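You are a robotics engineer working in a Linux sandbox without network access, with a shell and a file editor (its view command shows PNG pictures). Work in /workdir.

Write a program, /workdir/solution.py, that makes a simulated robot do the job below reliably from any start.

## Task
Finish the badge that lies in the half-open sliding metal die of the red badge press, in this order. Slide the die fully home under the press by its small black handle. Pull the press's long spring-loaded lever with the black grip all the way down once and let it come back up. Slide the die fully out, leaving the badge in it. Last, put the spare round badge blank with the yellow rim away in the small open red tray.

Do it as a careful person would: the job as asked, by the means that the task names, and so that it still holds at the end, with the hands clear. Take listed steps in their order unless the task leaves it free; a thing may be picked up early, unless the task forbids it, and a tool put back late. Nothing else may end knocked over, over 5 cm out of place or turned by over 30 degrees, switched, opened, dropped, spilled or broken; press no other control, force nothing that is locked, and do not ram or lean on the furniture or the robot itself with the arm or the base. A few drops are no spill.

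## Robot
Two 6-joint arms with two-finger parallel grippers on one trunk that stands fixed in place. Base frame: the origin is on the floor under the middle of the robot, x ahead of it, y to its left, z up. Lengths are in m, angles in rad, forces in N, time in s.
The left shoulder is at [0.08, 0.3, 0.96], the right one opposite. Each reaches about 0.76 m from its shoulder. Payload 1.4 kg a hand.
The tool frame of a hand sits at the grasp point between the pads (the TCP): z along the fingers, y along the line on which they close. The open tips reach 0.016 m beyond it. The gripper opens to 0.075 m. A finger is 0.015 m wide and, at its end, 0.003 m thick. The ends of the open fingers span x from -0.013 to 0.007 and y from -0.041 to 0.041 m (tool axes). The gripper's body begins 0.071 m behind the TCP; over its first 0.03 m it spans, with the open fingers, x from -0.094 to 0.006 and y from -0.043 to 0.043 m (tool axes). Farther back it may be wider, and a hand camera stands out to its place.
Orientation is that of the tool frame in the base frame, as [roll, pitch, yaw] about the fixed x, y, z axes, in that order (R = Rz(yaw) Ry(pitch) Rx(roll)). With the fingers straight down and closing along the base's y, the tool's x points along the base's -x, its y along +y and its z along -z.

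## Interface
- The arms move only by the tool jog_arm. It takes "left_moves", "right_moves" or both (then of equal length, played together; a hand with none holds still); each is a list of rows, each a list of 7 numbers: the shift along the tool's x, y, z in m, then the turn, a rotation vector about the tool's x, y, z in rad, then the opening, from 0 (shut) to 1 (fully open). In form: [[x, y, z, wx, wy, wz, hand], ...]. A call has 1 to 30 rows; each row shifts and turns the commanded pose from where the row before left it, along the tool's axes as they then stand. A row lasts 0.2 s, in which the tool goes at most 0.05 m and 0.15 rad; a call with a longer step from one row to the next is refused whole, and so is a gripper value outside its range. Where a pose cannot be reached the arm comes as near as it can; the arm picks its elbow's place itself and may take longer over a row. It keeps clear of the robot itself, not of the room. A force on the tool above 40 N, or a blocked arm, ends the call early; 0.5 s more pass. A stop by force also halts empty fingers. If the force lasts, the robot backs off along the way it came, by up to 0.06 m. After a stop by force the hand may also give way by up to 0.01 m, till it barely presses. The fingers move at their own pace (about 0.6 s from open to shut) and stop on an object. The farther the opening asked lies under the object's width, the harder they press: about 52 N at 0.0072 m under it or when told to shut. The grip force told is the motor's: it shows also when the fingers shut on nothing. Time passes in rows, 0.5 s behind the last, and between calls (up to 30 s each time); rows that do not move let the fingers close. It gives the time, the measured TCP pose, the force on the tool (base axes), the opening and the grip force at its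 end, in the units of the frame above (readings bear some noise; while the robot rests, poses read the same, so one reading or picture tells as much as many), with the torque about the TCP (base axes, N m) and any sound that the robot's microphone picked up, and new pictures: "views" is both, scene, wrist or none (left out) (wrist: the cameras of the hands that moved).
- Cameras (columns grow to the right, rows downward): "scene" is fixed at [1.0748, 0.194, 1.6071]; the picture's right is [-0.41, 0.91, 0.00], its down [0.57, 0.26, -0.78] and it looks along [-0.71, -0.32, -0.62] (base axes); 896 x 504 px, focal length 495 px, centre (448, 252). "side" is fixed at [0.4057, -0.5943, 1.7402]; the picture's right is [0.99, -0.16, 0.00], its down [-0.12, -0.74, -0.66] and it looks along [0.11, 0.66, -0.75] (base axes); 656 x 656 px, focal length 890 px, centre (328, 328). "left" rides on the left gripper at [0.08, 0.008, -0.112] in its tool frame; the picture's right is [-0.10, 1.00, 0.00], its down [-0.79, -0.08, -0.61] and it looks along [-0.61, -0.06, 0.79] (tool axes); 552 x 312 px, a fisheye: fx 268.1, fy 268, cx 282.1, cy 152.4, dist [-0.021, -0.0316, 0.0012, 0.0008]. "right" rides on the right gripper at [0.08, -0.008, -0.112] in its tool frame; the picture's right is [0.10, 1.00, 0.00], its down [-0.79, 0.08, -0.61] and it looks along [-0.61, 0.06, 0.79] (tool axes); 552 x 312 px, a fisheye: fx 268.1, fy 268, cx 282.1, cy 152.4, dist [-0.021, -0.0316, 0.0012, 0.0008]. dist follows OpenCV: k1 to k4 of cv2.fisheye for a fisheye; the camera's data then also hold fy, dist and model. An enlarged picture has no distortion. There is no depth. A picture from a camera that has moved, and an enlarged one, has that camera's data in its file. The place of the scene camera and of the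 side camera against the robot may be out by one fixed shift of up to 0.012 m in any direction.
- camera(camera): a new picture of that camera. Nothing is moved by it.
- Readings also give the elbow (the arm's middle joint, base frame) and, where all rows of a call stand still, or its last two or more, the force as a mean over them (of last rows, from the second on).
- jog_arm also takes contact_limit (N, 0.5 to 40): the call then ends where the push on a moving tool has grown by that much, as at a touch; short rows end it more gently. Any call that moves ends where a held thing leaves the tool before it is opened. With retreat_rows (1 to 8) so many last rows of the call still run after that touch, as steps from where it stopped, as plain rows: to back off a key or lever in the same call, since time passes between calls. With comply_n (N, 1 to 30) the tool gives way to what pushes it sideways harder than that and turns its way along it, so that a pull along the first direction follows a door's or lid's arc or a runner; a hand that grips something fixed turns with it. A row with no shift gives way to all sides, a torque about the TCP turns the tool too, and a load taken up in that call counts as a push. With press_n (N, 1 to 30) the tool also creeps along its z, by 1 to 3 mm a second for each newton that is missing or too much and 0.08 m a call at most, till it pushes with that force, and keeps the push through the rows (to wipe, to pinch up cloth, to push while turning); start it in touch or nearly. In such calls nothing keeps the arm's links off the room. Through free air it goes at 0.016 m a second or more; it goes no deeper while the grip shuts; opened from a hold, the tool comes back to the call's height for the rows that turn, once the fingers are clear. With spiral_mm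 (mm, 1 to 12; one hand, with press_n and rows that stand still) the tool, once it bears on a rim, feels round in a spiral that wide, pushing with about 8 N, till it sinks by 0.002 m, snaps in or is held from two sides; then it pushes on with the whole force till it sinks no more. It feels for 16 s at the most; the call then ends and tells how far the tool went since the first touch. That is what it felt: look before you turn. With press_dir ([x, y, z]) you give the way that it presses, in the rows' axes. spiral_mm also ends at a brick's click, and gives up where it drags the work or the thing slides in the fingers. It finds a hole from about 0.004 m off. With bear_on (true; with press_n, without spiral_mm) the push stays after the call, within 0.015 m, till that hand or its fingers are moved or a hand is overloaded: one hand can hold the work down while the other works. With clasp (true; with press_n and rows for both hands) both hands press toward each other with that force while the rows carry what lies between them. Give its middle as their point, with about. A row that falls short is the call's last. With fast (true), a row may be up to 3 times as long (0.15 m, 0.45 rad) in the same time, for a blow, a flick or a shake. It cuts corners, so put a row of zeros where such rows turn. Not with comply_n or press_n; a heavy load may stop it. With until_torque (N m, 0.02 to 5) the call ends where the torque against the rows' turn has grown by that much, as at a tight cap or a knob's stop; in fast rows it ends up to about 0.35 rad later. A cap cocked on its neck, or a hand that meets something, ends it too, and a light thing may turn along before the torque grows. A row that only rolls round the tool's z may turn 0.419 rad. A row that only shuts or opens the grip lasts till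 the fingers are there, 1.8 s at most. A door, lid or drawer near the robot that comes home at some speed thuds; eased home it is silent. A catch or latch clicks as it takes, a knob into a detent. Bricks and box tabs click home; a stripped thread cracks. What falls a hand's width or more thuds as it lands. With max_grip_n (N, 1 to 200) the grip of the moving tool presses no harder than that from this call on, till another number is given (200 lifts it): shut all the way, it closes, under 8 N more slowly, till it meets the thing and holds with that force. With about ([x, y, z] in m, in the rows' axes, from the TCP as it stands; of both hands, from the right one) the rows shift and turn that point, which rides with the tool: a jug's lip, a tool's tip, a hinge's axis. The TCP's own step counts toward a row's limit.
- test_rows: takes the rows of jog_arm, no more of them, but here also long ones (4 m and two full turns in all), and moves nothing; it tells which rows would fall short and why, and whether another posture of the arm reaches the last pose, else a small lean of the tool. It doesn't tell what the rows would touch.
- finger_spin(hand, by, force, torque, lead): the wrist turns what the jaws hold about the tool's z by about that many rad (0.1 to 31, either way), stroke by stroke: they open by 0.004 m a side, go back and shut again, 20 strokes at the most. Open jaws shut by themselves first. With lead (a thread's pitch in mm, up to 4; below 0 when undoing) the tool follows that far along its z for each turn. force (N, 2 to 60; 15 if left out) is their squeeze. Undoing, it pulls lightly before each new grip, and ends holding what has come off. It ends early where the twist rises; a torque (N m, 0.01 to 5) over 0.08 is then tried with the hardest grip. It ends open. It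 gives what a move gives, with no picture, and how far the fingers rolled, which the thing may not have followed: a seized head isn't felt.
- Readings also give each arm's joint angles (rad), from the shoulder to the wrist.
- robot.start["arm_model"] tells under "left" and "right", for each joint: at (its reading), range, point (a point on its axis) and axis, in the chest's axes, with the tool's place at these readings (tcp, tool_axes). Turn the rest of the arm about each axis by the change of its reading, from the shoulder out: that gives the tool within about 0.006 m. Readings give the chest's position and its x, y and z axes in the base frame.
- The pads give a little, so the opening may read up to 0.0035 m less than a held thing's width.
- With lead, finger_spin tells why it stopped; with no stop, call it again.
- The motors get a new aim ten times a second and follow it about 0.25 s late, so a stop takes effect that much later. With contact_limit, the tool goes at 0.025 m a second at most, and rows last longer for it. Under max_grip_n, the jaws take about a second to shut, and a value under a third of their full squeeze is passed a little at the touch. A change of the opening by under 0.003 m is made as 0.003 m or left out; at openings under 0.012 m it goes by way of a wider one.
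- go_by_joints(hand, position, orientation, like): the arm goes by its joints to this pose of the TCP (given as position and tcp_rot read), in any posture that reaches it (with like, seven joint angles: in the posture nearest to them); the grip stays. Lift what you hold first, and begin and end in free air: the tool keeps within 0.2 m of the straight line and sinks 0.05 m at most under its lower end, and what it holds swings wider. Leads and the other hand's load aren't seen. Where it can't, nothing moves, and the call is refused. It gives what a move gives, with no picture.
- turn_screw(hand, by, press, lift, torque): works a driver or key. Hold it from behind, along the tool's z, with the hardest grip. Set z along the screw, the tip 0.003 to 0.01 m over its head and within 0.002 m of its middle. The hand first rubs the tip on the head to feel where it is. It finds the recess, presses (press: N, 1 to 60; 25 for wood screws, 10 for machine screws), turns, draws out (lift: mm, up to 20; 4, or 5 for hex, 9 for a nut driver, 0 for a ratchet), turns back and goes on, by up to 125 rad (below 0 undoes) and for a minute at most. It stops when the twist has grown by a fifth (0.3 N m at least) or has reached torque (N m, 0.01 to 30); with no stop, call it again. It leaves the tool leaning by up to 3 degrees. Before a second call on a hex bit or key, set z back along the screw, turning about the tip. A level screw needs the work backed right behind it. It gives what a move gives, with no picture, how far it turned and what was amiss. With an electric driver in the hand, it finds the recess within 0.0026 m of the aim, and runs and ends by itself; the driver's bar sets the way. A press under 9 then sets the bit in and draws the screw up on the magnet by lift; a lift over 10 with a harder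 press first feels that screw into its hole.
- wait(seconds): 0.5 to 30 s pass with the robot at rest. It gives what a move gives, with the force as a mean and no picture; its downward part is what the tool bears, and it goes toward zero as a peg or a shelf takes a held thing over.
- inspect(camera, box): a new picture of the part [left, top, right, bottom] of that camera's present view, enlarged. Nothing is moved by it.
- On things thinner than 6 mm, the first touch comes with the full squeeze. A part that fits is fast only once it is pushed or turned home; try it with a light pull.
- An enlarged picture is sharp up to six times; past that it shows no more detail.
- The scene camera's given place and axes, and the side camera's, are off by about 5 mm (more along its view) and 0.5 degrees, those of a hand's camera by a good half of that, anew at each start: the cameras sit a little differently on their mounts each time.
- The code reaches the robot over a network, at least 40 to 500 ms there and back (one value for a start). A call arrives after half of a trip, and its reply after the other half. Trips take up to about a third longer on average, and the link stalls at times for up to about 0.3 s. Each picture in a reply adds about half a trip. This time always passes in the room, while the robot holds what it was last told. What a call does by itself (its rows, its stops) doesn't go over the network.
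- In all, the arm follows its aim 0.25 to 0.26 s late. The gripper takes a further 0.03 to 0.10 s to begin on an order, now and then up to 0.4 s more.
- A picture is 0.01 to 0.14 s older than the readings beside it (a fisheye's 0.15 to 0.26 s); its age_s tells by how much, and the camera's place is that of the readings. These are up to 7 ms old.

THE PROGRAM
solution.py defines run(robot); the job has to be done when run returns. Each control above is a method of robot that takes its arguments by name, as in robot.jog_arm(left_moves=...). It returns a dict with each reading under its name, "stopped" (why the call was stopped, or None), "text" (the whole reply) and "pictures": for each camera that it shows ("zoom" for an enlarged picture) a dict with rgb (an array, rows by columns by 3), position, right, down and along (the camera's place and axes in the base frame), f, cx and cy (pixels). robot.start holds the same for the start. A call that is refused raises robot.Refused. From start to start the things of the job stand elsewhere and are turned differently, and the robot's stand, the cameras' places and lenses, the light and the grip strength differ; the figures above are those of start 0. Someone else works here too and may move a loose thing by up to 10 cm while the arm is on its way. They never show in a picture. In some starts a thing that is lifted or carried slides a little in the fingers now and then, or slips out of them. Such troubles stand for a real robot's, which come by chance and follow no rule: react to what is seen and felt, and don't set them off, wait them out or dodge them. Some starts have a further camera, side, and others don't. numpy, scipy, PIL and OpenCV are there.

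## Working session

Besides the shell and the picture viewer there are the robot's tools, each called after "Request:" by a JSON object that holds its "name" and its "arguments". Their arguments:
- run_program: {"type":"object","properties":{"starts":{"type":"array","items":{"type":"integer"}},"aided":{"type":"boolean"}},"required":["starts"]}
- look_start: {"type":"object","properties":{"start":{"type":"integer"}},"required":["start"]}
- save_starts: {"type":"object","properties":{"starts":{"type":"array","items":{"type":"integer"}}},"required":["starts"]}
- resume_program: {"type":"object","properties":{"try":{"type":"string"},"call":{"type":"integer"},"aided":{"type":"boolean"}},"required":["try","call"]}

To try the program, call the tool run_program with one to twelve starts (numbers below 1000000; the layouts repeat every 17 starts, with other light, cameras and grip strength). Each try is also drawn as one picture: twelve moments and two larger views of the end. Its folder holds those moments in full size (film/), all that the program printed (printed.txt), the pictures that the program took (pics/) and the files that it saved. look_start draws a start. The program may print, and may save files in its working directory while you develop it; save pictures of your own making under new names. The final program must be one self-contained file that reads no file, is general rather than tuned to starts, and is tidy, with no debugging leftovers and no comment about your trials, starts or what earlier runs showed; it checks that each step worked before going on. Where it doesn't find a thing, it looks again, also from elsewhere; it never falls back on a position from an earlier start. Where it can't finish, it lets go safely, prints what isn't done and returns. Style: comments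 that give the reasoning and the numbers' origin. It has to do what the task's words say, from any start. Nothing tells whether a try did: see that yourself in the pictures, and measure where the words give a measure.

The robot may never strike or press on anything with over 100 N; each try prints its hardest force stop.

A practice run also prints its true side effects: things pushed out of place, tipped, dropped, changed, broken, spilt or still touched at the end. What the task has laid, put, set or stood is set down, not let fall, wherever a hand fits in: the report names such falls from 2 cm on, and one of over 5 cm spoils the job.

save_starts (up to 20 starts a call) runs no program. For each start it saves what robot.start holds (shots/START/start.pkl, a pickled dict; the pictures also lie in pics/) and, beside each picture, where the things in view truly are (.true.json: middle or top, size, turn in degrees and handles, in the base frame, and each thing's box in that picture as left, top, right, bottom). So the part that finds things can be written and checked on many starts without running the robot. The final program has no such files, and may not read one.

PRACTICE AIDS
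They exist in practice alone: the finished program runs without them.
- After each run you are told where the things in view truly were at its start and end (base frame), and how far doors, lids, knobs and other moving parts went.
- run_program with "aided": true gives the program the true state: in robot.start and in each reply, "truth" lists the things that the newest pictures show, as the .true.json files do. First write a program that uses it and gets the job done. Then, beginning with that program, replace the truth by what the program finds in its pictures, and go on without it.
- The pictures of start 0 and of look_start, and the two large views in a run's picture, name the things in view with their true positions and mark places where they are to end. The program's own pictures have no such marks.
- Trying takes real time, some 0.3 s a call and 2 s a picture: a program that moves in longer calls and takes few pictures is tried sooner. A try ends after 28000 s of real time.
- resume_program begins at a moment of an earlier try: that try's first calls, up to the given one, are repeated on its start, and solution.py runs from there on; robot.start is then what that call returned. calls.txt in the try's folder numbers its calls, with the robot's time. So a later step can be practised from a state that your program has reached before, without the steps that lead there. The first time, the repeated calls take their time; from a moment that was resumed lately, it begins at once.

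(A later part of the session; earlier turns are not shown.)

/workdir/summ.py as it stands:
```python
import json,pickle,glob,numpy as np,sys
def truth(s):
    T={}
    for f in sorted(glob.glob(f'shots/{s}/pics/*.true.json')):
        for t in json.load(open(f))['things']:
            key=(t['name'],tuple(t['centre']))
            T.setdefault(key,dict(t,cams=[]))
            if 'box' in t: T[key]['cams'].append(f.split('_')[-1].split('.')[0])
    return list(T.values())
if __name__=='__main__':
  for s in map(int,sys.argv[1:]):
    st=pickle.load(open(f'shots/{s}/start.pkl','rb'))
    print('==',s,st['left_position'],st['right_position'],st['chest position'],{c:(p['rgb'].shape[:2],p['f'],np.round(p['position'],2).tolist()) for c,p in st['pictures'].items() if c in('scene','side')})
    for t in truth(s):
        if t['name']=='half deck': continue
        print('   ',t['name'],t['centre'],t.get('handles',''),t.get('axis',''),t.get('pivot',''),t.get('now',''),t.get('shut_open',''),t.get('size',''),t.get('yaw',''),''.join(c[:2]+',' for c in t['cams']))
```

```bash
cd /workdir && ls && cat mk.sh && cat src/00_head.py src/10_vision.py
```

```text
__pycache__
ba0.py
dbg.py
dev.py
devlib.py
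exp.py
f1.txt
f2.txt
hand0.py
k2.py
kin.py
mk.sh
pics
runs
sh.py
shots
solution.py
src
start0
summ.py
t_find.py
t_hand.py
t_hand2.py
t_model.py
#!/bin/sh
# mk.sh exp  -> library + dev helpers + experiment
cd /workdir; for f in src/*.py; do cat $f; printf '\n\n'; done > solution.py; [ -n "$1" ] && cat dev.py $1 >> solution.py; python3 -m py_compile solution.py
import cv2
import numpy as np
from scipy import ndimage
from scipy.optimize import least_squares
from scipy.spatial import ConvexHull
from scipy.spatial.transform import Rotation

DEBUG = True
# ---------------------------------------------------------------- geometry

UP = np.array([0.0, 0.0, 1.0])


def unit(v):
    v = np.asarray(v, float)
    return v / (np.linalg.norm(v, axis=-1, keepdims=True) + 1e-12)


def turn(rotvec):
    return Rotation.from_rotvec(rotvec).as_matrix()


def rotvec(matrix):
    return Rotation.from_matrix(matrix).as_rotvec()


class Pose:
    """A place and axes. a @ b chains two poses, a(points) carries points."""

    def __init__(self, p=(0, 0, 0), R=np.eye(3)):
        self.p, self.R = np.array(p, float), np.array(R, float)

    def __matmul__(self, other):
        return Pose(self(other.p), self.R @ other.R)

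    def __call__(self, points):
        return np.asarray(points, float) @ self.R.T + self.p

    def inv(self):
        return Pose(-self.p @ self.R, self.R.T)

    def shifted(self, by):
        return Pose(self.p + by, self.R)


def flat_pose(x, y, z, yaw):
    return Pose([x, y, z], turn(UP * yaw))


def nudged(pose, x, about):
    """pose shifted by x[:3] and turned by x[3:6] about a point."""
    R = turn(x[3:6])
    return Pose(about + x[:3] + R @ (pose.p - about), R @ pose.R)


class View:
    """A picture with its camera, pinhole or fisheye."""

    def __init__(self, picture):
        self.doubt = (0.006, 0.009)     # how far a fixed camera may sit from its given pose (m, rad)
        self.rgb = np.asarray(picture["rgb"], np.float32)
        self.size = np.array(self.rgb.shape[1::-1])
        axes = np.column_stack([picture[k] for k in ("right", "down", "along")])
        self.pose = Pose(picture["position"], turn(rotvec(axes)))
        self.f = np.array([picture["f"], picture.get("fy", picture["f"])])
        self.centre = np.array([picture["cx"], picture["cy"]]) - 0.5
        self.dist = picture["dist"] if picture.get("model") == "fisheye" else None
        self.usable = np.ones(self.rgb.shape[:2], np.uint8)
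        self.maps = {}

    def pixels(self, points):
        """Pixels of points given in the camera's own frame."""
        xy, z = points[..., :2], points[..., 2:]
        if self.dist is None:
            return self.centre + self.f * xy / np.maximum(z, 1e-3)
        r = np.linalg.norm(xy, axis=-1, keepdims=True) + 1e-9
        a = np.arctan2(r, z)
        # The lens polynomial folds back past its image circle (about 1.05 rad).
        k = np.minimum(a, 1.1) ** 2
        return self.centre + self.f * xy / r * a * np.polyval([*self.dist[::-1], 1], k)

    def ray(self, pixel):
        """The direction of a pixel in the camera's own frame."""
        xy = (np.asarray(pixel, float) - self.centre) / self.f
        if self.dist is None:
            return unit([*xy, 1])
        a = bent = np.linalg.norm(xy)
        for _ in range(8):
            a = bent / np.polyval([*self.dist[::-1], 1], min(a, 1.1) ** 2)
        return np.r_[unit(xy) * np.sin(a), np.cos(a)]

    def sample(self, image, pixels):
        shape = pixels.shape[:-1]
        at = pixels.reshape(-1, 2).T[::-1]
        return ndimage.map_coordinates(image, at, order=1, cval=0).reshape(shape)

    def colour(self, name):
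        """How much each pixel is of that colour. Ratios, so the light's level cancels."""
        if name not in self.maps:
            r, g, b = cv2.GaussianBlur(self.rgb, (0, 0), 0.6).transpose(2, 0, 1)
            top = np.maximum(np.maximum(r, g), b)
            self.maps[name] = {
                "red": lambda: np.clip(((r - np.maximum(g, b)) / (top + 8) - 0.22) / 0.22, 0, 1),
                "green": lambda: np.clip(((g - np.maximum(r, b)) / (top + 8) - 0.05) / 0.2, 0, 1),
                "yellow": lambda: np.clip(((g - b) / (top + 8) - 0.22) / 0.18, 0, 1)
                * np.clip((g / (r + 1) - 0.68) / 0.08, 0, 1) * np.clip((1.12 - g / (r + 1)) / 0.08, 0, 1),
                "black": lambda: np.clip((0.6 - top / np.percentile(top, 70)) / 0.3, 0, 1),
            }[name]().astype(np.float32)
        return self.maps[name]


# ---------------------------------------------------------------- outline fitting

class Solid:
    """A convex body with the curves that can form its outline.

    An outline lies at `radius` beside such a curve: a rounded edge beside the
    edge of the box's core, a cylinder's flank beside its axis. Colour None is
    chrome, which mirrors its surroundings and so gives no edge to trust.
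    """

    def __init__(self, colour, normals, offsets, points, tangents, radius):
        self.colour, self.normals, self.offsets = colour, normals, offsets
        self.points, self.tangents, self.radius = points, tangents, radius

    def depth(self, eye, rays):
        """Where each ray enters the body, inf if it misses."""
        along = rays @ self.normals.T
        t = (self.offsets - self.normals @ eye) / np.where(np.abs(along) < 1e-9, 1e-9, along)
        enter = np.where(along <= -1e-9, t, 0).max(1)
        return np.where(enter < np.where(along > -1e-9, t, np.inf).min(1), enter, np.inf)


def box(colour, low, high, rounding=0.0, counts=(16, 12, 4)):
    low, high, eye = np.array(low, float), np.array(high, float), np.eye(3)
    points, tangents = [], []
    for k, n in enumerate(counts):
        for corner in ((0, 0), (0, 1), (1, 0), (1, 1)):
            share = np.empty((n, 3))
            share[:, k] = (np.arange(n) + 0.5) / n
            share[:, [(k + 1) % 3, (k + 2) % 3]] = corner
            points.append(low + rounding + share * (high - low - 2 * rounding))
            tangents.append(np.tile(eye[k], (n, 1)))
    points = np.vstack(points)
    # Seen across a corner a rounded box is up to 0.3 of the rounding smaller.
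    offsets = np.r_[high, -low] - 0.3 * rounding
    return Solid(colour, np.vstack([eye, -eye]), offsets, points, np.vstack(tangents),
                 np.full(len(points), rounding))


def cylinder(colour, a, b, radius, around=16, along=8):
    a, b = np.array(a, float), np.array(b, float)
    axis = unit(b - a)
    e1 = unit(np.cross(axis, [0.3, 0.5, 0.8]))
    angle = np.arange(around)[:, None] * 2 * np.pi / around
    spokes = np.cos(angle) * e1 + np.sin(angle) * np.cross(axis, e1)
    rim = np.cross(axis, spokes)
    middle = a + (np.arange(along)[:, None] + 0.5) / max(along, 1) * (b - a)
    return Solid(colour, np.vstack([spokes, axis, -axis]), np.r_[spokes @ a + radius, axis @ b, -axis @ a],
                 np.vstack([a + radius * spokes, b + radius * spokes, middle]),
                 np.vstack([rim, rim, np.tile(axis, (along, 1))]),
                 np.r_[np.zeros(2 * around), np.full(along, radius)])


def taper(colour, end, root, along=10):
    """The body between two four-cornered faces; the end face's edges count as outline too."""
    lines = [(a, b, along) for a, b in zip(end, root)] + [(a, b, 3) for a, b in zip(end, np.roll(end, 1, 0))]
    points = np.vstack([a + (np.arange(n)[:, None] + 0.5) / n * (b - a) for a, b, n in lines])
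    tangents = np.vstack([np.tile(unit(b - a), (n, 1)) for a, b, n in lines])
    planes = ConvexHull(np.vstack([end, root])).equations
    return Solid(colour, planes[:, :3], -planes[:, 3], points, tangents, np.zeros(len(points)))


def outline_candidates(solids, eye):
    """Both sides of every curve as seen from eye: points, outward normals, owners, radii."""
    points = np.vstack([s.points for s in solids])
    radius = np.concatenate([s.radius for s in solids])
    owner = np.concatenate([np.full(len(s.points), i) for i, s in enumerate(solids)])
    normal = unit(np.cross(np.vstack([s.tangents for s in solids]), points - eye))
    normal, radius = np.vstack([normal, -normal]), np.tile(radius, 2)
    return np.vstack([points, points]) + radius[:, None] * normal, normal, np.tile(owner, 2), radius


def visible_outline(view, solids, camera):
    """The candidates that show as a border between two colours: indices, pixels, normals, colours."""
    points, normal, owner, radius = outline_candidates(solids, camera.p)
    colours = np.array([s.colour or "chrome" for s in solids] + ["nothing"])

    def first_hit(targets):
        rays = unit(targets - camera.p)
        depths = [s.depth(camera.p, rays) for s in solids] + [np.full(len(rays), 1e3)]
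        return np.argmin(depths, axis=0)

    pixel = np.linalg.norm(points - camera.p, axis=1) / view.f[0]
    margin = (np.maximum(pixel, 0.0006) + np.minimum(0.5 * radius, 0.002))[:, None] * normal
    inside, outside = first_hit(points - margin), first_hit(points + margin)
    own, other = colours[owner], colours[outside]
    # A body of plain colour shows by the hole that it leaves in the colour round it.
    hole = own == "plain"
    keep = (inside == owner) & (own != other) & (own != "chrome") & ((other != "chrome") | (own != "red"))
    keep &= ~hole | np.isin(other, ("red", "green", "yellow"))
    keep &= ~((own == "red") & (other == "black"))
    to_camera = camera.inv()
    uv = view.pixels(to_camera(points))
    n = unit(view.pixels(to_camera(points + margin)) - uv)
    keep &= view.sample(view.usable, uv) > 0
    n[hole] *= -1
    index = np.flatnonzero(keep)
    return index, uv[index], n[index], np.where(hole, other, own)[index]


def find_edges(view, uv, n, colours, reach):
    """Along each normal, the offset (pixels) at which the colour ends, and how clear that is."""
    steps = np.arange(-reach - 4, reach + 4.1, 0.5)
    line = uv[:, None] + steps[:, None] * n[:, None]
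    profile = np.zeros(line.shape[:2])
    for name in set(colours):
        profile[colours == name] = view.sample(view.colour(name), line[colours == name])
    drop = -ndimage.gaussian_filter1d(profile, 2.0, order=1, axis=1) * 5.0
    drop *= ndimage.minimum_filter1d(view.sample(view.usable, line), 5, axis=1)
    # Of two like edges the nearer one is the likelier.
    best = 8 + np.argmax((drop * (1 - 0.4 * (steps / (reach + 1)) ** 2))[:, 8:-8], axis=1)
    rows = np.arange(len(uv))
    # The thresholds of the colour maps shift a blurred edge, so place it
    # afresh where the raw colour is half way between that of its two sides.
    near = np.arange(-2.5, 2.6, 0.5)
    line = uv[:, None] + (steps[best][:, None] + near)[..., None] * n[:, None]
    rgb = np.stack([view.sample(view.rgb[..., k], line) for k in range(3)], -1)
    before, after = rgb[:, :2].mean(1, keepdims=True), rgb[:, -2:].mean(1, keepdims=True)
    share = ((rgb - after) * (before - after)).sum(-1) / (((before - after) ** 2).sum(-1) + 1e-6)
    return steps[best] + 0.5 * (np.clip(share, 0, 1).sum(1) - len(near) / 2), drop[rows, best]


class Fit:
    """Fits a model's outlines to views.

    scene(x) gives the solids and each view's camera pose in the model's frame;
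    x starts at zero and sigma is how far each entry may plausibly stray.
    """

    def __init__(self, views, scene, sigma, start=None):
        self.views, self.scene, self.sigma = views, scene, np.array(sigma, float)
        self.x = np.zeros(len(sigma)) if start is None else np.array(start, float)
        self.spread = self.sigma

    def edges(self, x, reach):
        solids, cameras = self.scene(x)
        found = []
        for view, camera in zip(self.views, cameras):
            index, uv, n, colours = visible_outline(view, solids, camera)
            offset, clear = find_edges(view, uv, n, colours, reach) if len(index) else (np.zeros(0),) * 2
            found.append((index, uv, n, colours, offset, clear))
        return found

    def refine(self, reaches):
        for reach in reaches:
            found = self.edges(self.x, reach)

            def along_normals(x):
                solids, cameras = self.scene(x)
                return np.concatenate([
                    (view.pixels(camera.inv()(outline_candidates(solids, camera.p)[0][f[0]])) * f[2]).sum(1)
                    for view, camera, f in zip(self.views, cameras, found)])

            offset, clear = (np.concatenate([f[k] for f in found]) for k in (4, 5))
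            here = along_normals(self.x)
            J = np.column_stack([(along_normals(self.x + 0.01 * d) - here) / 0.01 for d in np.diag(self.sigma)])
            step = np.zeros(len(self.x))
            for scale in np.geomspace(reach, max(0.6, reach / 6), 6):
                # Neighbouring edge points err together, hence a variance of 4 px^2 each.
                w = (clear > 0.25) / (1 + ((offset - J @ step) / scale) ** 2) ** 2 / 4
                H = J.T @ (w[:, None] * J) + np.eye(len(step))
                step = np.linalg.solve(H, J.T @ (w * offset) - self.x / self.sigma)
            self.x = self.x + step * self.sigma
            self.spread = np.sqrt(np.diag(np.linalg.inv(H))) * self.sigma
        return self

    def agreement(self, colour=None, within=1.5):
        """The share of the predicted outline that is there, and the number of such points."""
        found = self.edges(self.x, 3)
        good = np.concatenate([((np.abs(f[4]) < within) & (f[5] > 0.25))[(f[3] == colour) | (colour is None)]
                               for f in found])
        return good.sum() / max(len(good), 1), int(good.sum())


def best_shift(view, solids, camera, reach):
    """The turn of the camera (model's axes) that lays the whole outline best on the picture."""
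    _, uv, n, colours = visible_outline(view, solids, camera)
    if len(uv) < 10:
        return np.zeros(3)
    step = reach / 16
    shifts = np.stack(np.meshgrid(*[np.arange(-16, 17) * step] * 2), -1).reshape(-1, 1, 2)
    score = -0.1 * len(uv) * (shifts[:, 0] ** 2).sum(1) / reach ** 2
    for name in set(colours):
        blurred = cv2.GaussianBlur(view.colour(name) * view.usable, (0, 0), step / 2)
        at, across = uv[colours == name] + shifts, step * n[colours == name]
        score += (view.sample(blurred, at - across) - view.sample(blurred, at + across)).sum(1)
    middle = uv.mean(0)
    return camera.R @ np.cross(view.ray(middle + shifts[np.argmax(score), 0]), view.ray(middle))
```

```bash
cd /workdir && cat src/20_models.py src/25_find.py src/30_hand.py
```

```text
# ---------------------------------------------------------------- the things' shapes
# All sizes are in metres, triangulated from enlarged pictures.
# Press frame: origin on the table under the ram, x the way the die slides out, z up.

DIE_TRAVEL = 0.085                          # from home (badge under the ram) to fully out
KNOB_X, KNOB_TOP, KNOB_RADIUS = 0.064, 0.047, 0.0077    # the die's handle, with the die home
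PIVOT = np.array([-0.020, 0.0, 0.160])      # of the lever, which turns about y
LEVER_UP = np.array([0.0905, 0.0, 0.170])   # from the pivot to the grip's middle, at rest
LEVER_TRAVEL = np.radians(60)
GRIP_RADIUS, GRIP_HALF = 0.0117, 0.040
BADGE_RADIUS, BADGE_FACE, BADGE_HEIGHT = 0.0217, 0.0157, 0.006   # the rim lies between the two radii
TRAY_HALF, TRAY_HEIGHT, TRAY_FLOOR = np.array([0.060, 0.050]), 0.030, 0.004


def lever_grip(swing):
    return PIVOT + turn([0, swing, 0]) @ LEVER_UP


def badge_solids(colour, x, top):
    return [cylinder(colour, [x, 0, top - 0.0005], [x, 0, top], BADGE_RADIUS, 32, 0),
            cylinder("plain", [x, 0, top - 0.0004], [x, 0, top + 0.0001], BADGE_FACE, 24, 0)]


def press_solids(slide, swing):
    grip, across = lever_grip(swing), np.array([0, GRIP_HALF, 0])
    solids = [box("red", [-0.080, -0.065, 0], [0.140, 0.065, 0.014], 0.004, (24, 16, 1)),       # plate
              box("red", [-0.070, -0.024, 0.01], [-0.040, 0.024, 0.164], 0.004, (3, 4, 16)),    # column
              box("red", [-0.0675, 0.025, 0.114], [0.0175, 0.033, 0.164], 0.002, (10, 1, 6)),   # cheeks
              box("red", [-0.0675, -0.033, 0.114], [0.0175, -0.025, 0.164], 0.002, (10, 1, 6)),
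              cylinder(None, [0, 0, 0.053 - 0.021 * swing], [0, 0, 0.072], 0.024, 12, 0),       # ram
              cylinder(None, [0, 0, 0.06], [0, 0, 0.134], 0.010, 8, 0),
              cylinder(None, PIVOT, grip, 0.011, 8, 0),
              cylinder("black", grip - across, grip + across, GRIP_RADIUS, 12, 12),
              box(None, [slide - 0.036, -0.036, 0.014], [slide + 0.036, 0.036, 0.033], 0, (1, 1, 1)),
              box(None, [slide, -0.007, 0.014], [slide + 0.060, 0.007, 0.029], 0, (1, 1, 1)),
              cylinder("black", [slide + KNOB_X, 0, 0.017], [slide + KNOB_X, 0, KNOB_TOP], KNOB_RADIUS)]
    screws = [cylinder("plain", [x, y, 0.014], [x, y, 0.0165], 0.0045, 8, 0)
              for x in (-0.065, 0.125) for y in (-0.052, 0.052)]
    return solids + screws + badge_solids("green", slide, 0.037)


def tray_solids():
    return [box("red", [*-TRAY_HALF, 0], [*TRAY_HALF, TRAY_HEIGHT], 0.002, (14, 12, 3))]


def hand_solids(width):
    """The wedge-shaped fingers in the tool frame, and the slide behind them."""
    solids = []
    for side in (-1, 1):
        faces = [np.array([[0.006, side * (width / 2 + inner), z], [0.006, side * (width / 2 + outer), z],
                           [x, side * (width / 2 + outer), z], [x, side * (width / 2 + inner), z]])
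                 for z, inner, outer, x in ((0.0165, 0.0008, 0.0036, -0.006), (-0.0107, 0.001, 0.0086, -0.028),
                                            (-0.048, 0.003, 0.0243, -0.084))]
        solids += [taper("black", *faces[:2]), taper("black", *faces[1:])]
        y = sorted([side * width / 2, side * (width / 2 + 0.028)])
        solids.append(box(None, [-0.094, y[0], -0.075], [0.007, y[1], -0.047], 0, (2, 2, 2)))
    return solids + [box(None, [-0.094, -0.045, -0.12], [0.007, 0.045, -0.063], 0, (4, 4, 4))]
# ---------------------------------------------------------------- finding things on the desk

DESK_Z = 0.75       # a first guess only: near a thing the hand's camera measures afresh
CELL = 0.004
DESK_X, DESK_Y = np.arange(0.1, 1.0, CELL), np.arange(-0.8, 0.8, CELL)    # all that the arms reach


def from_above(view, colour, height):
    """The view's colour map laid flat on the plane at that height over the desk."""
    x, y = np.meshgrid(DESK_X, DESK_Y, indexing="ij")
    points = view.pose.inv()(np.stack([x, y, np.full(x.shape, DESK_Z + height)], -1))
    return view.sample(view.colour(colour) * view.usable, view.pixels(points)) * (points[..., 2] > 0)


def likely_places(views, layers, yaws, size, count=3):
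    """Where a pattern matches best in any view, best first.

    A layer is (colour, height, weight, inside(x, y)): that part of the plane
    should show that colour or, with a negative weight, should not.
    """
    half = int(size / CELL)
    kx, ky = np.meshgrid(*[np.arange(-half, half + 1) * CELL] * 2, indexing="ij")
    places = []
    for view in views:
        flat = [from_above(view, colour, height) for colour, height, _, _ in layers]
        scores = np.zeros((len(yaws), *flat[0].shape), np.float32)
        for score, yaw in zip(scores, yaws):
            x, y = kx * np.cos(yaw) + ky * np.sin(yaw), ky * np.cos(yaw) - kx * np.sin(yaw)
            for plane, (_, _, weight, inside) in zip(flat, layers):
                kernel = inside(x, y).astype(np.float32)
                score += cv2.filter2D(plane, -1, weight * kernel / kernel.sum(), borderType=cv2.BORDER_CONSTANT)
        for _ in range(count):
            k, i, j = np.unravel_index(np.argmax(scores), scores.shape)
            places.append((scores[k, i, j], flat_pose(DESK_X[i], DESK_Y[j], DESK_Z, yaws[k])))
            scores[:, max(0, i - half // 2):i + half // 2 + 1, max(0, j - half // 2):j + half // 2 + 1] = -1
    return sorted(places, key=lambda place: -place[0])


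def rectangle(x0, x1, half_y, band=None):
    """A rectangle, or the band of that width round it."""
    def inside(x, y):
        out = np.maximum(np.maximum(x0 - x, x - x1), np.abs(y) - half_y)
        return out <= 0 if band is None else (out > band / 2) & (out < band * 1.5)
    return inside


def ring(inner, outer):
    return lambda x, y: (np.hypot(x, y) >= inner) & (np.hypot(x, y) <= outer)


def fit_on_desk(view, guess, solids):
    """Slide and turn the model on the desk till it fits the view: its pose and the agreement."""
    def scene(x):
        place = flat_pose(0, 0, x[3], x[2]).shifted([x[0], x[1], 0])
        return solids, [(guess @ place).inv() @ nudged(view.pose, np.r_[0, 0, 0, x[4:]], view.pose.p)]

    fit = Fit([view], scene, [0.02, 0.02, 0.15, view.doubt[0]] + [view.doubt[1]] * 3).refine([8, 6, 4, 3])
    return guess @ flat_pose(fit.x[0], fit.x[1], 0, fit.x[2]), fit.agreement()[0]


def confirmed(views, places, solids, least_score, least_agreement):
    """The first likely place where the model's outline is really there, averaged over the views that see it."""
    for score, guess in places:
        if score < least_score:
            break
        fits = [fit_on_desk(view, guess, solids) for view in views]
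        if DEBUG: print('   cand', round(float(score), 2), guess.p[:2], [round(float(f[1]), 2) for f in fits])
        good = [(guess.inv() @ pose, share ** 2 / view.doubt[1] ** 2)
                for (pose, share), view in zip(fits, views) if share > least_agreement]
        if good:
            mean = np.average([[*pose.p, rotvec(pose.R)[2]] for pose, _ in good], 0, [w for _, w in good])
            return guess @ flat_pose(*mean)
    return None


def find_press(views, slide):
    layers = [("red", 0.014, 1.0, rectangle(-0.080, 0.140, 0.065)),
              ("red", 0.014, -0.6, rectangle(-0.080, 0.140, 0.065, 0.015)),
              ("red", 0.140, 0.4, rectangle(-0.068, 0.018, 0.033)),
              ("green", 0.037, 0.6, rectangle(slide - 0.022, slide + 0.022, 0.022)),
              ("black", lever_grip(0)[2], 0.2, rectangle(0.058, 0.082, GRIP_HALF))]
    places = likely_places(views, layers, np.radians(np.arange(0, 360, 7.5)), 0.19, 2)
    return confirmed(views, places, press_solids(slide, 0), 0.45, 0.4)


def find_tray(views, press):
    x, y = TRAY_HALF
    layers = [("red", TRAY_HEIGHT / 2, 1.0, rectangle(-x, x, y)),
              ("red", TRAY_HEIGHT / 2, -0.8, rectangle(-x, x, y, 0.016))]
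    places = likely_places(views, layers, np.radians(np.arange(0, 180, 7.5)), 0.115, 4)
    on_press = rectangle(-0.11, 0.17, 0.095)
    places = [place for place in places if not on_press(*press.inv()(place[1].p)[:2])]
    return confirmed(views, places, tray_solids(), 0.4, 0.45)


def find_blank(views):
    layers = [("yellow", BADGE_HEIGHT, 1.0, ring(BADGE_FACE, BADGE_RADIUS)),
              ("yellow", BADGE_HEIGHT, -0.7, ring(0, 0.010)),
              ("yellow", BADGE_HEIGHT, -1.0, ring(0.028, 0.038))]
    places = likely_places(views, layers, [0.0], 0.04)
    return confirmed(views, places, badge_solids("yellow", 0, BADGE_HEIGHT), 0.15, 0.45)
# ---------------------------------------------------------------- a hand

FULL_OPENING = 0.075


def attitude(heading, tilt, lean=0.0):
    """Tool axes: fingers down and tilted forward along heading, leant sideways by lean."""
    return turn(UP * heading) @ turn([-lean, 0, 0]) @ turn([0, -tilt, 0]) @ np.diag([-1.0, 1.0, -1.0])


class Hand:
    """One arm. `read` is what the motors tell, `aim` what they were told, `pose` the best
    guess of the truth: the reading with the error that the hand's camera last showed."""

    def __init__(self, robot, side):
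        self.robot, self.side = robot, side
        self.take(robot.start)
        self.aim, self.opening = self.read, self.width
        self.offset, self.twist = np.zeros(3), np.eye(3)
        self.mount = self.read.inv() @ View(robot.start["pictures"][side]).pose

    def take(self, reply):
        def get(name):
            return reply[f"{self.side}_{name}"]
        self.reply, self.stopped = reply, reply["stopped"]
        self.read = Pose(get("position"), Rotation.from_euler("xyz", get("tcp_rot")).as_matrix())
        self.force = np.array(reply.get(f"{self.side}_mean force", get("wrist_force")))
        self.width, self.joints = get("gripper_width"), np.array(get("joint angles"))

    @property
    def pose(self):
        return Pose(self.read.p + self.offset, self.twist @ self.read.R)

    def as_read(self, pose):
        return Pose(pose.p - self.offset, self.twist.T @ pose.R)

    def drive(self, aims, step=0.025, rest=1, **options):
        """Lead the motors' aim through these poses in rows of at most `step`, then stand for `rest` rows."""
        path = [self.aim]
        for goal in aims:
            start = path[-1]
            shift, w = goal.p - start.p, rotvec(start.R.T @ goal.R)
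            count = max(1, int(np.ceil(max(np.linalg.norm(shift) / step, np.linalg.norm(w) / 0.1))))
            path += [Pose(start.p + shift * s, start.R @ turn(w * s)) for s in np.arange(1, count + 1) / count]
        path += [path[-1]] * rest
        grip = float(np.clip(self.opening / FULL_OPENING, 0, 1))
        moves = [a.inv() @ b for a, b in zip(path, path[1:])]
        rows = [[*m.p.tolist(), *rotvec(m.R).tolist(), grip] for m in moves]
        for first in range(0, len(rows), 30):
            self.take(self.robot.jog_arm(**{f"{self.side}_moves": rows[first:first + 30]}, **options))
            if self.stopped:
                self.aim = self.read
                return False
        self.aim = path[-1]
        return True

    def go(self, *poses, **options):
        return self.drive([self.as_read(p) for p in poses], **options)

    def settle(self, goal, within=0.002, tries=4):
        """Friction leaves the tool up to a centimetre off its aim, so lead the aim past the goal."""
        for _ in range(tries):
            miss, w = goal.p - self.pose.p, rotvec(goal.R @ self.pose.R.T)
            if np.linalg.norm(miss) < within and np.linalg.norm(w) < 0.025:
                break
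            self.drive([Pose(self.aim.p + miss, turn(w) @ self.aim.R)], step=0.008)

    def set_opening(self, width, **options):
        self.opening = width
        self.drive([], rest=4, **options)

    def view(self, box=None):
        """A picture of the hand's camera (or a part, enlarged), with the hand itself masked out."""
        if box is None:
            view = View(self.robot.camera(camera=self.side)["pictures"][self.side])
        else:
            view = View(self.robot.inspect(camera=self.side, box=box)["pictures"]["zoom"])
        view.pose = self.pose @ self.mount
        for solid in hand_solids(self.width):
            corners = view.pixels(self.mount.inv()(solid.points))
            cv2.fillConvexPoly(view.usable, cv2.convexHull(np.clip(corners, -5e3, 5e3).astype(np.int32)), 0)
        view.usable = cv2.erode(view.usable, np.ones((int(view.f[0] / 40),) * 2))
        return view

    def calibrate(self):
        """The camera sits up to 4 mm off its given place; the fingers' outline shows where."""
        view, solids, mount = self.view(), hand_solids(self.width), self.mount
        view.usable[:] = 1
        fit = Fit([view], lambda x: (solids, [nudged(mount, x, mount.p)]), [0.002] * 3 + [0.004] * 3)
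        fit.refine([9, 6, 4, 3])
        print('mount', fit.x, fit.agreement())
        if fit.agreement()[0] > 0.6:
            self.mount = nudged(mount, fit.x, mount.p)
        return fit.agreement()[0] > 0.6

    def fit(self, view, frame, shape, sigma=(), doubt=(0.012, 0.06)):
        """Fit shape(*further unknowns), standing at frame, by moving the hand about its TCP."""
        camera, tcp = frame.inv() @ view.pose, frame.inv()(self.pose.p)
        scale = view.f[0] / 268
        w = best_shift(view, shape(*np.zeros(len(sigma))), camera, scale * (400 * doubt[1] + 2000 * doubt[0]))
        start = [*np.cross(w, tcp - camera.p), *w, *np.zeros(len(sigma))]
        fit = Fit([view], lambda x: (shape(*x[6:]), [nudged(camera, x, tcp)]),
                  [doubt[0]] * 3 + [doubt[1]] * 3 + list(sigma), start)
        return fit.refine([int(r * scale) for r in (16, 12, 8, 5)] + [4, 3])

    def adopt(self, fit, frame):
        self.offset = self.offset + frame.R @ fit.x[:3]
        self.twist = turn(frame.R @ fit.x[3:6]) @ self.twist
```

```bash
cd /workdir && cat dev.py exp.py dbg.py sh.py t_find.py; ls runs; ls shots | head -60
```

```text
# ---- development helpers
import pickle
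np.set_printoptions(precision=4,suppress=True,linewidth=170)
def draw(fit,k=0,scale=1,x=None):
    v=fit.views[k]; im=np.clip(v.rgb[...,::-1]*(0.6+0.4*(v.usable>0))[...,None],0,255).astype('u1').copy()
    im=cv2.resize(im,None,fx=scale,fy=scale,interpolation=cv2.INTER_CUBIC)
    idx,uv,n,col,off,clear=fit.edges(fit.x if x is None else x,3)[k]
    for p,o,c in zip(uv,off,clear):
        ok=abs(o)<1.5 and c>0.25
        cv2.circle(im,tuple(((p+0.5)*scale*16-8).astype(int)),14,(0,255,0) if ok else (255,0,255),-1,cv2.LINE_AA,4)
    return im
N=[0]
def save(fit,tag):
    N[0]+=1; cv2.imwrite(f'fit_{N[0]:02d}_{tag}.png',draw(fit))
def true_press(robot):
    T=robot.start['truth']
    lv=[t for t in T if t['name']=='badge press lever'][0]
    u=np.array([-1,1,0])/2**.5
    O=np.array(lv['pivot'])+0.02*u
    return flat_pose(O[0],O[1],0.75,np.radians(135))
def now(reply):
    return {t['name'].split()[-1]:t['now'] for t in reply.get('truth') or [] if t['name'] in('badge die','badge press lever')}
def show(h,F,tag=''):
    print(f'{tag:10s} t',h.reply['t'],'tcp',np.round(F.inv()(h.pose.p)*1000,1),'lag',np.round((h.read.p-h.aim.p)@F.R*1000,1),np.round(np.degrees(rotvec(h.read.R@h.aim.R.T))@F.R,1),'F',np.round(h.force@F.R,1),'w',h.width,now(h.reply),h.stopped or '')
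def lever_pose(swing,back=0.0,head=np.radians(90)):
    r=-unit(lever_grip(swing)-PIVOT);Y=np.array([0,1.,0])
    z=r*np.cos(head)-Y*np.sin(head);x=Y*np.cos(head)+r*np.sin(head)
    return Pose(lever_grip(swing)+0.010*x-back*z,np.c_[x,np.cross(z,x),z])
def run(robot):
    F=true_press(robot);h=Hand(robot,'right')
    rad=np.radians
    R=attitude(rad(180+60),rad(40),rad(20))
    st=dict(slide=0.05,swing=0.0);LOG=[]
    def loc(tag,doubt=(0.012,0.06)):
        fit=h.fit(h.view(),F,lambda d,a:press_solids(st['slide']+d,st['swing']+a),(0.01,0.05),doubt)
        save(fit,tag)
        if fit.agreement()[1]>60: h.adopt(fit,F);st['slide']+=fit.x[6]
        print('  loc',tag,'slide',round(st['slide'],4),'swing',round(np.degrees(st['swing']+fit.x[7]),1),'off',np.round(h.offset@F.R*1000,1),np.round(np.degrees(rotvec(h.twist))@F.R,1),'agree',np.round(fit.agreement(),2),'sd',fit.spread[[0,1,2,6]])
    h.go(F@Pose([0.22,0.2,0.15],R),F@Pose([0.18,0.06,0.11],R));show(h,F,'view')
    h.calibrate();loc('view')
    h.go(F@Pose([0.16,0.14,0.2],attitude(rad(180+60),rad(40),0)));show(h,F,'v2');loc('v2')
    h.go(F@lever_pose(0,0.12));show(h,F,'pre');loc('pre0')
    h.go(F@lever_pose(0,0.075));h.settle(F@lever_pose(0,0.075),0.004);show(h,F,'pre');loc('pre')
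    h.drive([h.aim.shifted((F@lever_pose(0)).p-h.pose.p)],step=0.012);show(h,F,'in');h.settle(F@lever_pose(0),0.004);show(h,F,'in');loc('in')
    h.set_opening(0);show(h,F,'grip');loc('grip')
    def rec(tag,a):
        show(h,F,tag+str(a));g=F.inv()(h.pose([-0.01,0,0]))-PIVOT
        print('      angle',round(62-np.degrees(np.arctan2(g[2],g[0])),1),'r',round(np.hypot(g[0],g[2]),4),'T',np.array(h.reply['right_ft_torque'])@F.R,h.joints)
        LOG.append(dict(aim=(h.aim.p,h.aim.R),read=(h.read.p,h.read.R),q=h.joints,f=h.force,t=h.reply['right_ft_torque']));pickle.dump(LOG,open('log.pkl','wb'))
    for a in range(6,91,6):
        P=F@lever_pose(rad(min(a,60)));P=P.shifted([0,0,-0.19*rad(max(0,a-60))])
        h.drive([h.as_read(P)],step=0.008,rest=2);rec('down',a)
        if h.stopped: print(h.reply['text']);break
    robot.camera(camera='scene');robot.camera(camera='side');h.view()
    for a in range(72,-1,-12):
        P=F@lever_pose(rad(min(a,60)));P=P.shifted([0,0,-0.19*rad(max(0,a-60))])
        h.drive([h.as_read(P)],step=0.008,rest=2);rec('up',a)
    h.set_opening(0.075);rec('open',0)
    h.go(F@lever_pose(0,0.1));rec('off',0)
import cv2,numpy as np
def draw(fit,k=0,scale=1,x=None):
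    v=fit.views[k]; im=np.clip(v.rgb[...,::-1]*(0.6+0.4*(v.usable>0))[...,None],0,255).astype('u1').copy()
    im=cv2.resize(im,None,fx=scale,fy=scale,interpolation=cv2.INTER_CUBIC)
    idx,uv,n,col,off,clear=fit.edges(fit.x if x is None else x,3)[k]
    for p,o,c in zip(uv,off,clear):
        ok=abs(o)<1.5 and c>0.25
        cv2.circle(im,tuple(((p+0.5)*scale*16-8).astype(int)),20,(0,255,0) if ok else (255,0,255),-1,cv2.LINE_AA,4)
    return im
def sheet(ims,cols,path,size=None):
    h=max(i.shape[0] for i in ims);w=max(i.shape[1] for i in ims)
    rows=(len(ims)+cols-1)//cols; M=np.zeros((rows*h,cols*w,3),'u1')
    for k,i in enumerate(ims): M[k//cols*h:k//cols*h+i.shape[0],k%cols*w:k%cols*w+i.shape[1]]=i
    if size: M=cv2.resize(M,None,fx=size,fy=size,interpolation=cv2.INTER_AREA)
    cv2.imwrite(path,M)
import sys,glob,cv2,dbg
out,cols,size=sys.argv[1],int(sys.argv[2]),float(sys.argv[3])
dbg.sheet([cv2.imread(f) for f in sys.argv[4:]],cols,out,size if size!=1 else None)
import glob,sys,pickle,time
exec(''.join(open(f).read() for f in sorted(glob.glob('src/[012]*.py'))))
import summ
np.set_printoptions(precision=3,suppress=True,linewidth=160)
DEBUG=len(sys.argv)>1 and sys.argv[1]=='v'
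S=[int(a) for a in sys.argv[2:]] or sorted(int(d.split('/')[1]) for d in glob.glob('shots/*'))
for s in S:
    st=pickle.load(open(f'shots/{s}/start.pkl','rb'));T=summ.truth(s)
    ram=[t for t in T if t['name']=='press ram'][0]['centre'];tin=[t for t in T if t['name']=='badge tin'][0]
    bl=[t for t in T if t['name']=='badge blank' and t['yaw']!=-45][0]['centre']
    out=[];t0=time.time()
    for cams in (('scene','side'),('scene',),('side',)):
        if not all(c in st['pictures'] for c in cams): out.append('no side');continue
        V=[View(st['pictures'][c]) for c in cams]
        P=find_press(V,0.05);tr=find_tray(V,flat_pose(*ram[:2],.75,np.radians(135)));b=find_blank(V)
        e=lambda P,c:'--' if P is None else f'{np.linalg.norm(P.p[:2]-c[:2])*1000:.0f}'
        y=lambda P,a,m:'--' if P is None else f'{(np.degrees(rotvec(P.R)[2])-a+m/2)%m-m/2:.0f}'
        out.append(f"P {e(P,ram):>2}/{y(P,135,360):>2} T {e(tr,tin['centre']):>2}/{y(tr,tin['yaw'],180):>2} B {e(b,bl):>2}")
    print(s,' | '.join(out),f'{time.time()-t0:.0f}s',flush=True)
002_start0
002_start11
003_start0
004_start0
005_start0
0
1
10
11
12
13
14
15
16
17
18
19
2
20
21
22
23
24
25
26
27
28
29
3
30
31
32
33
34
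35
36
37
38
39
4
40
41
42
43
44
45
46
47
48
49
5
50
6
7
8
9
```

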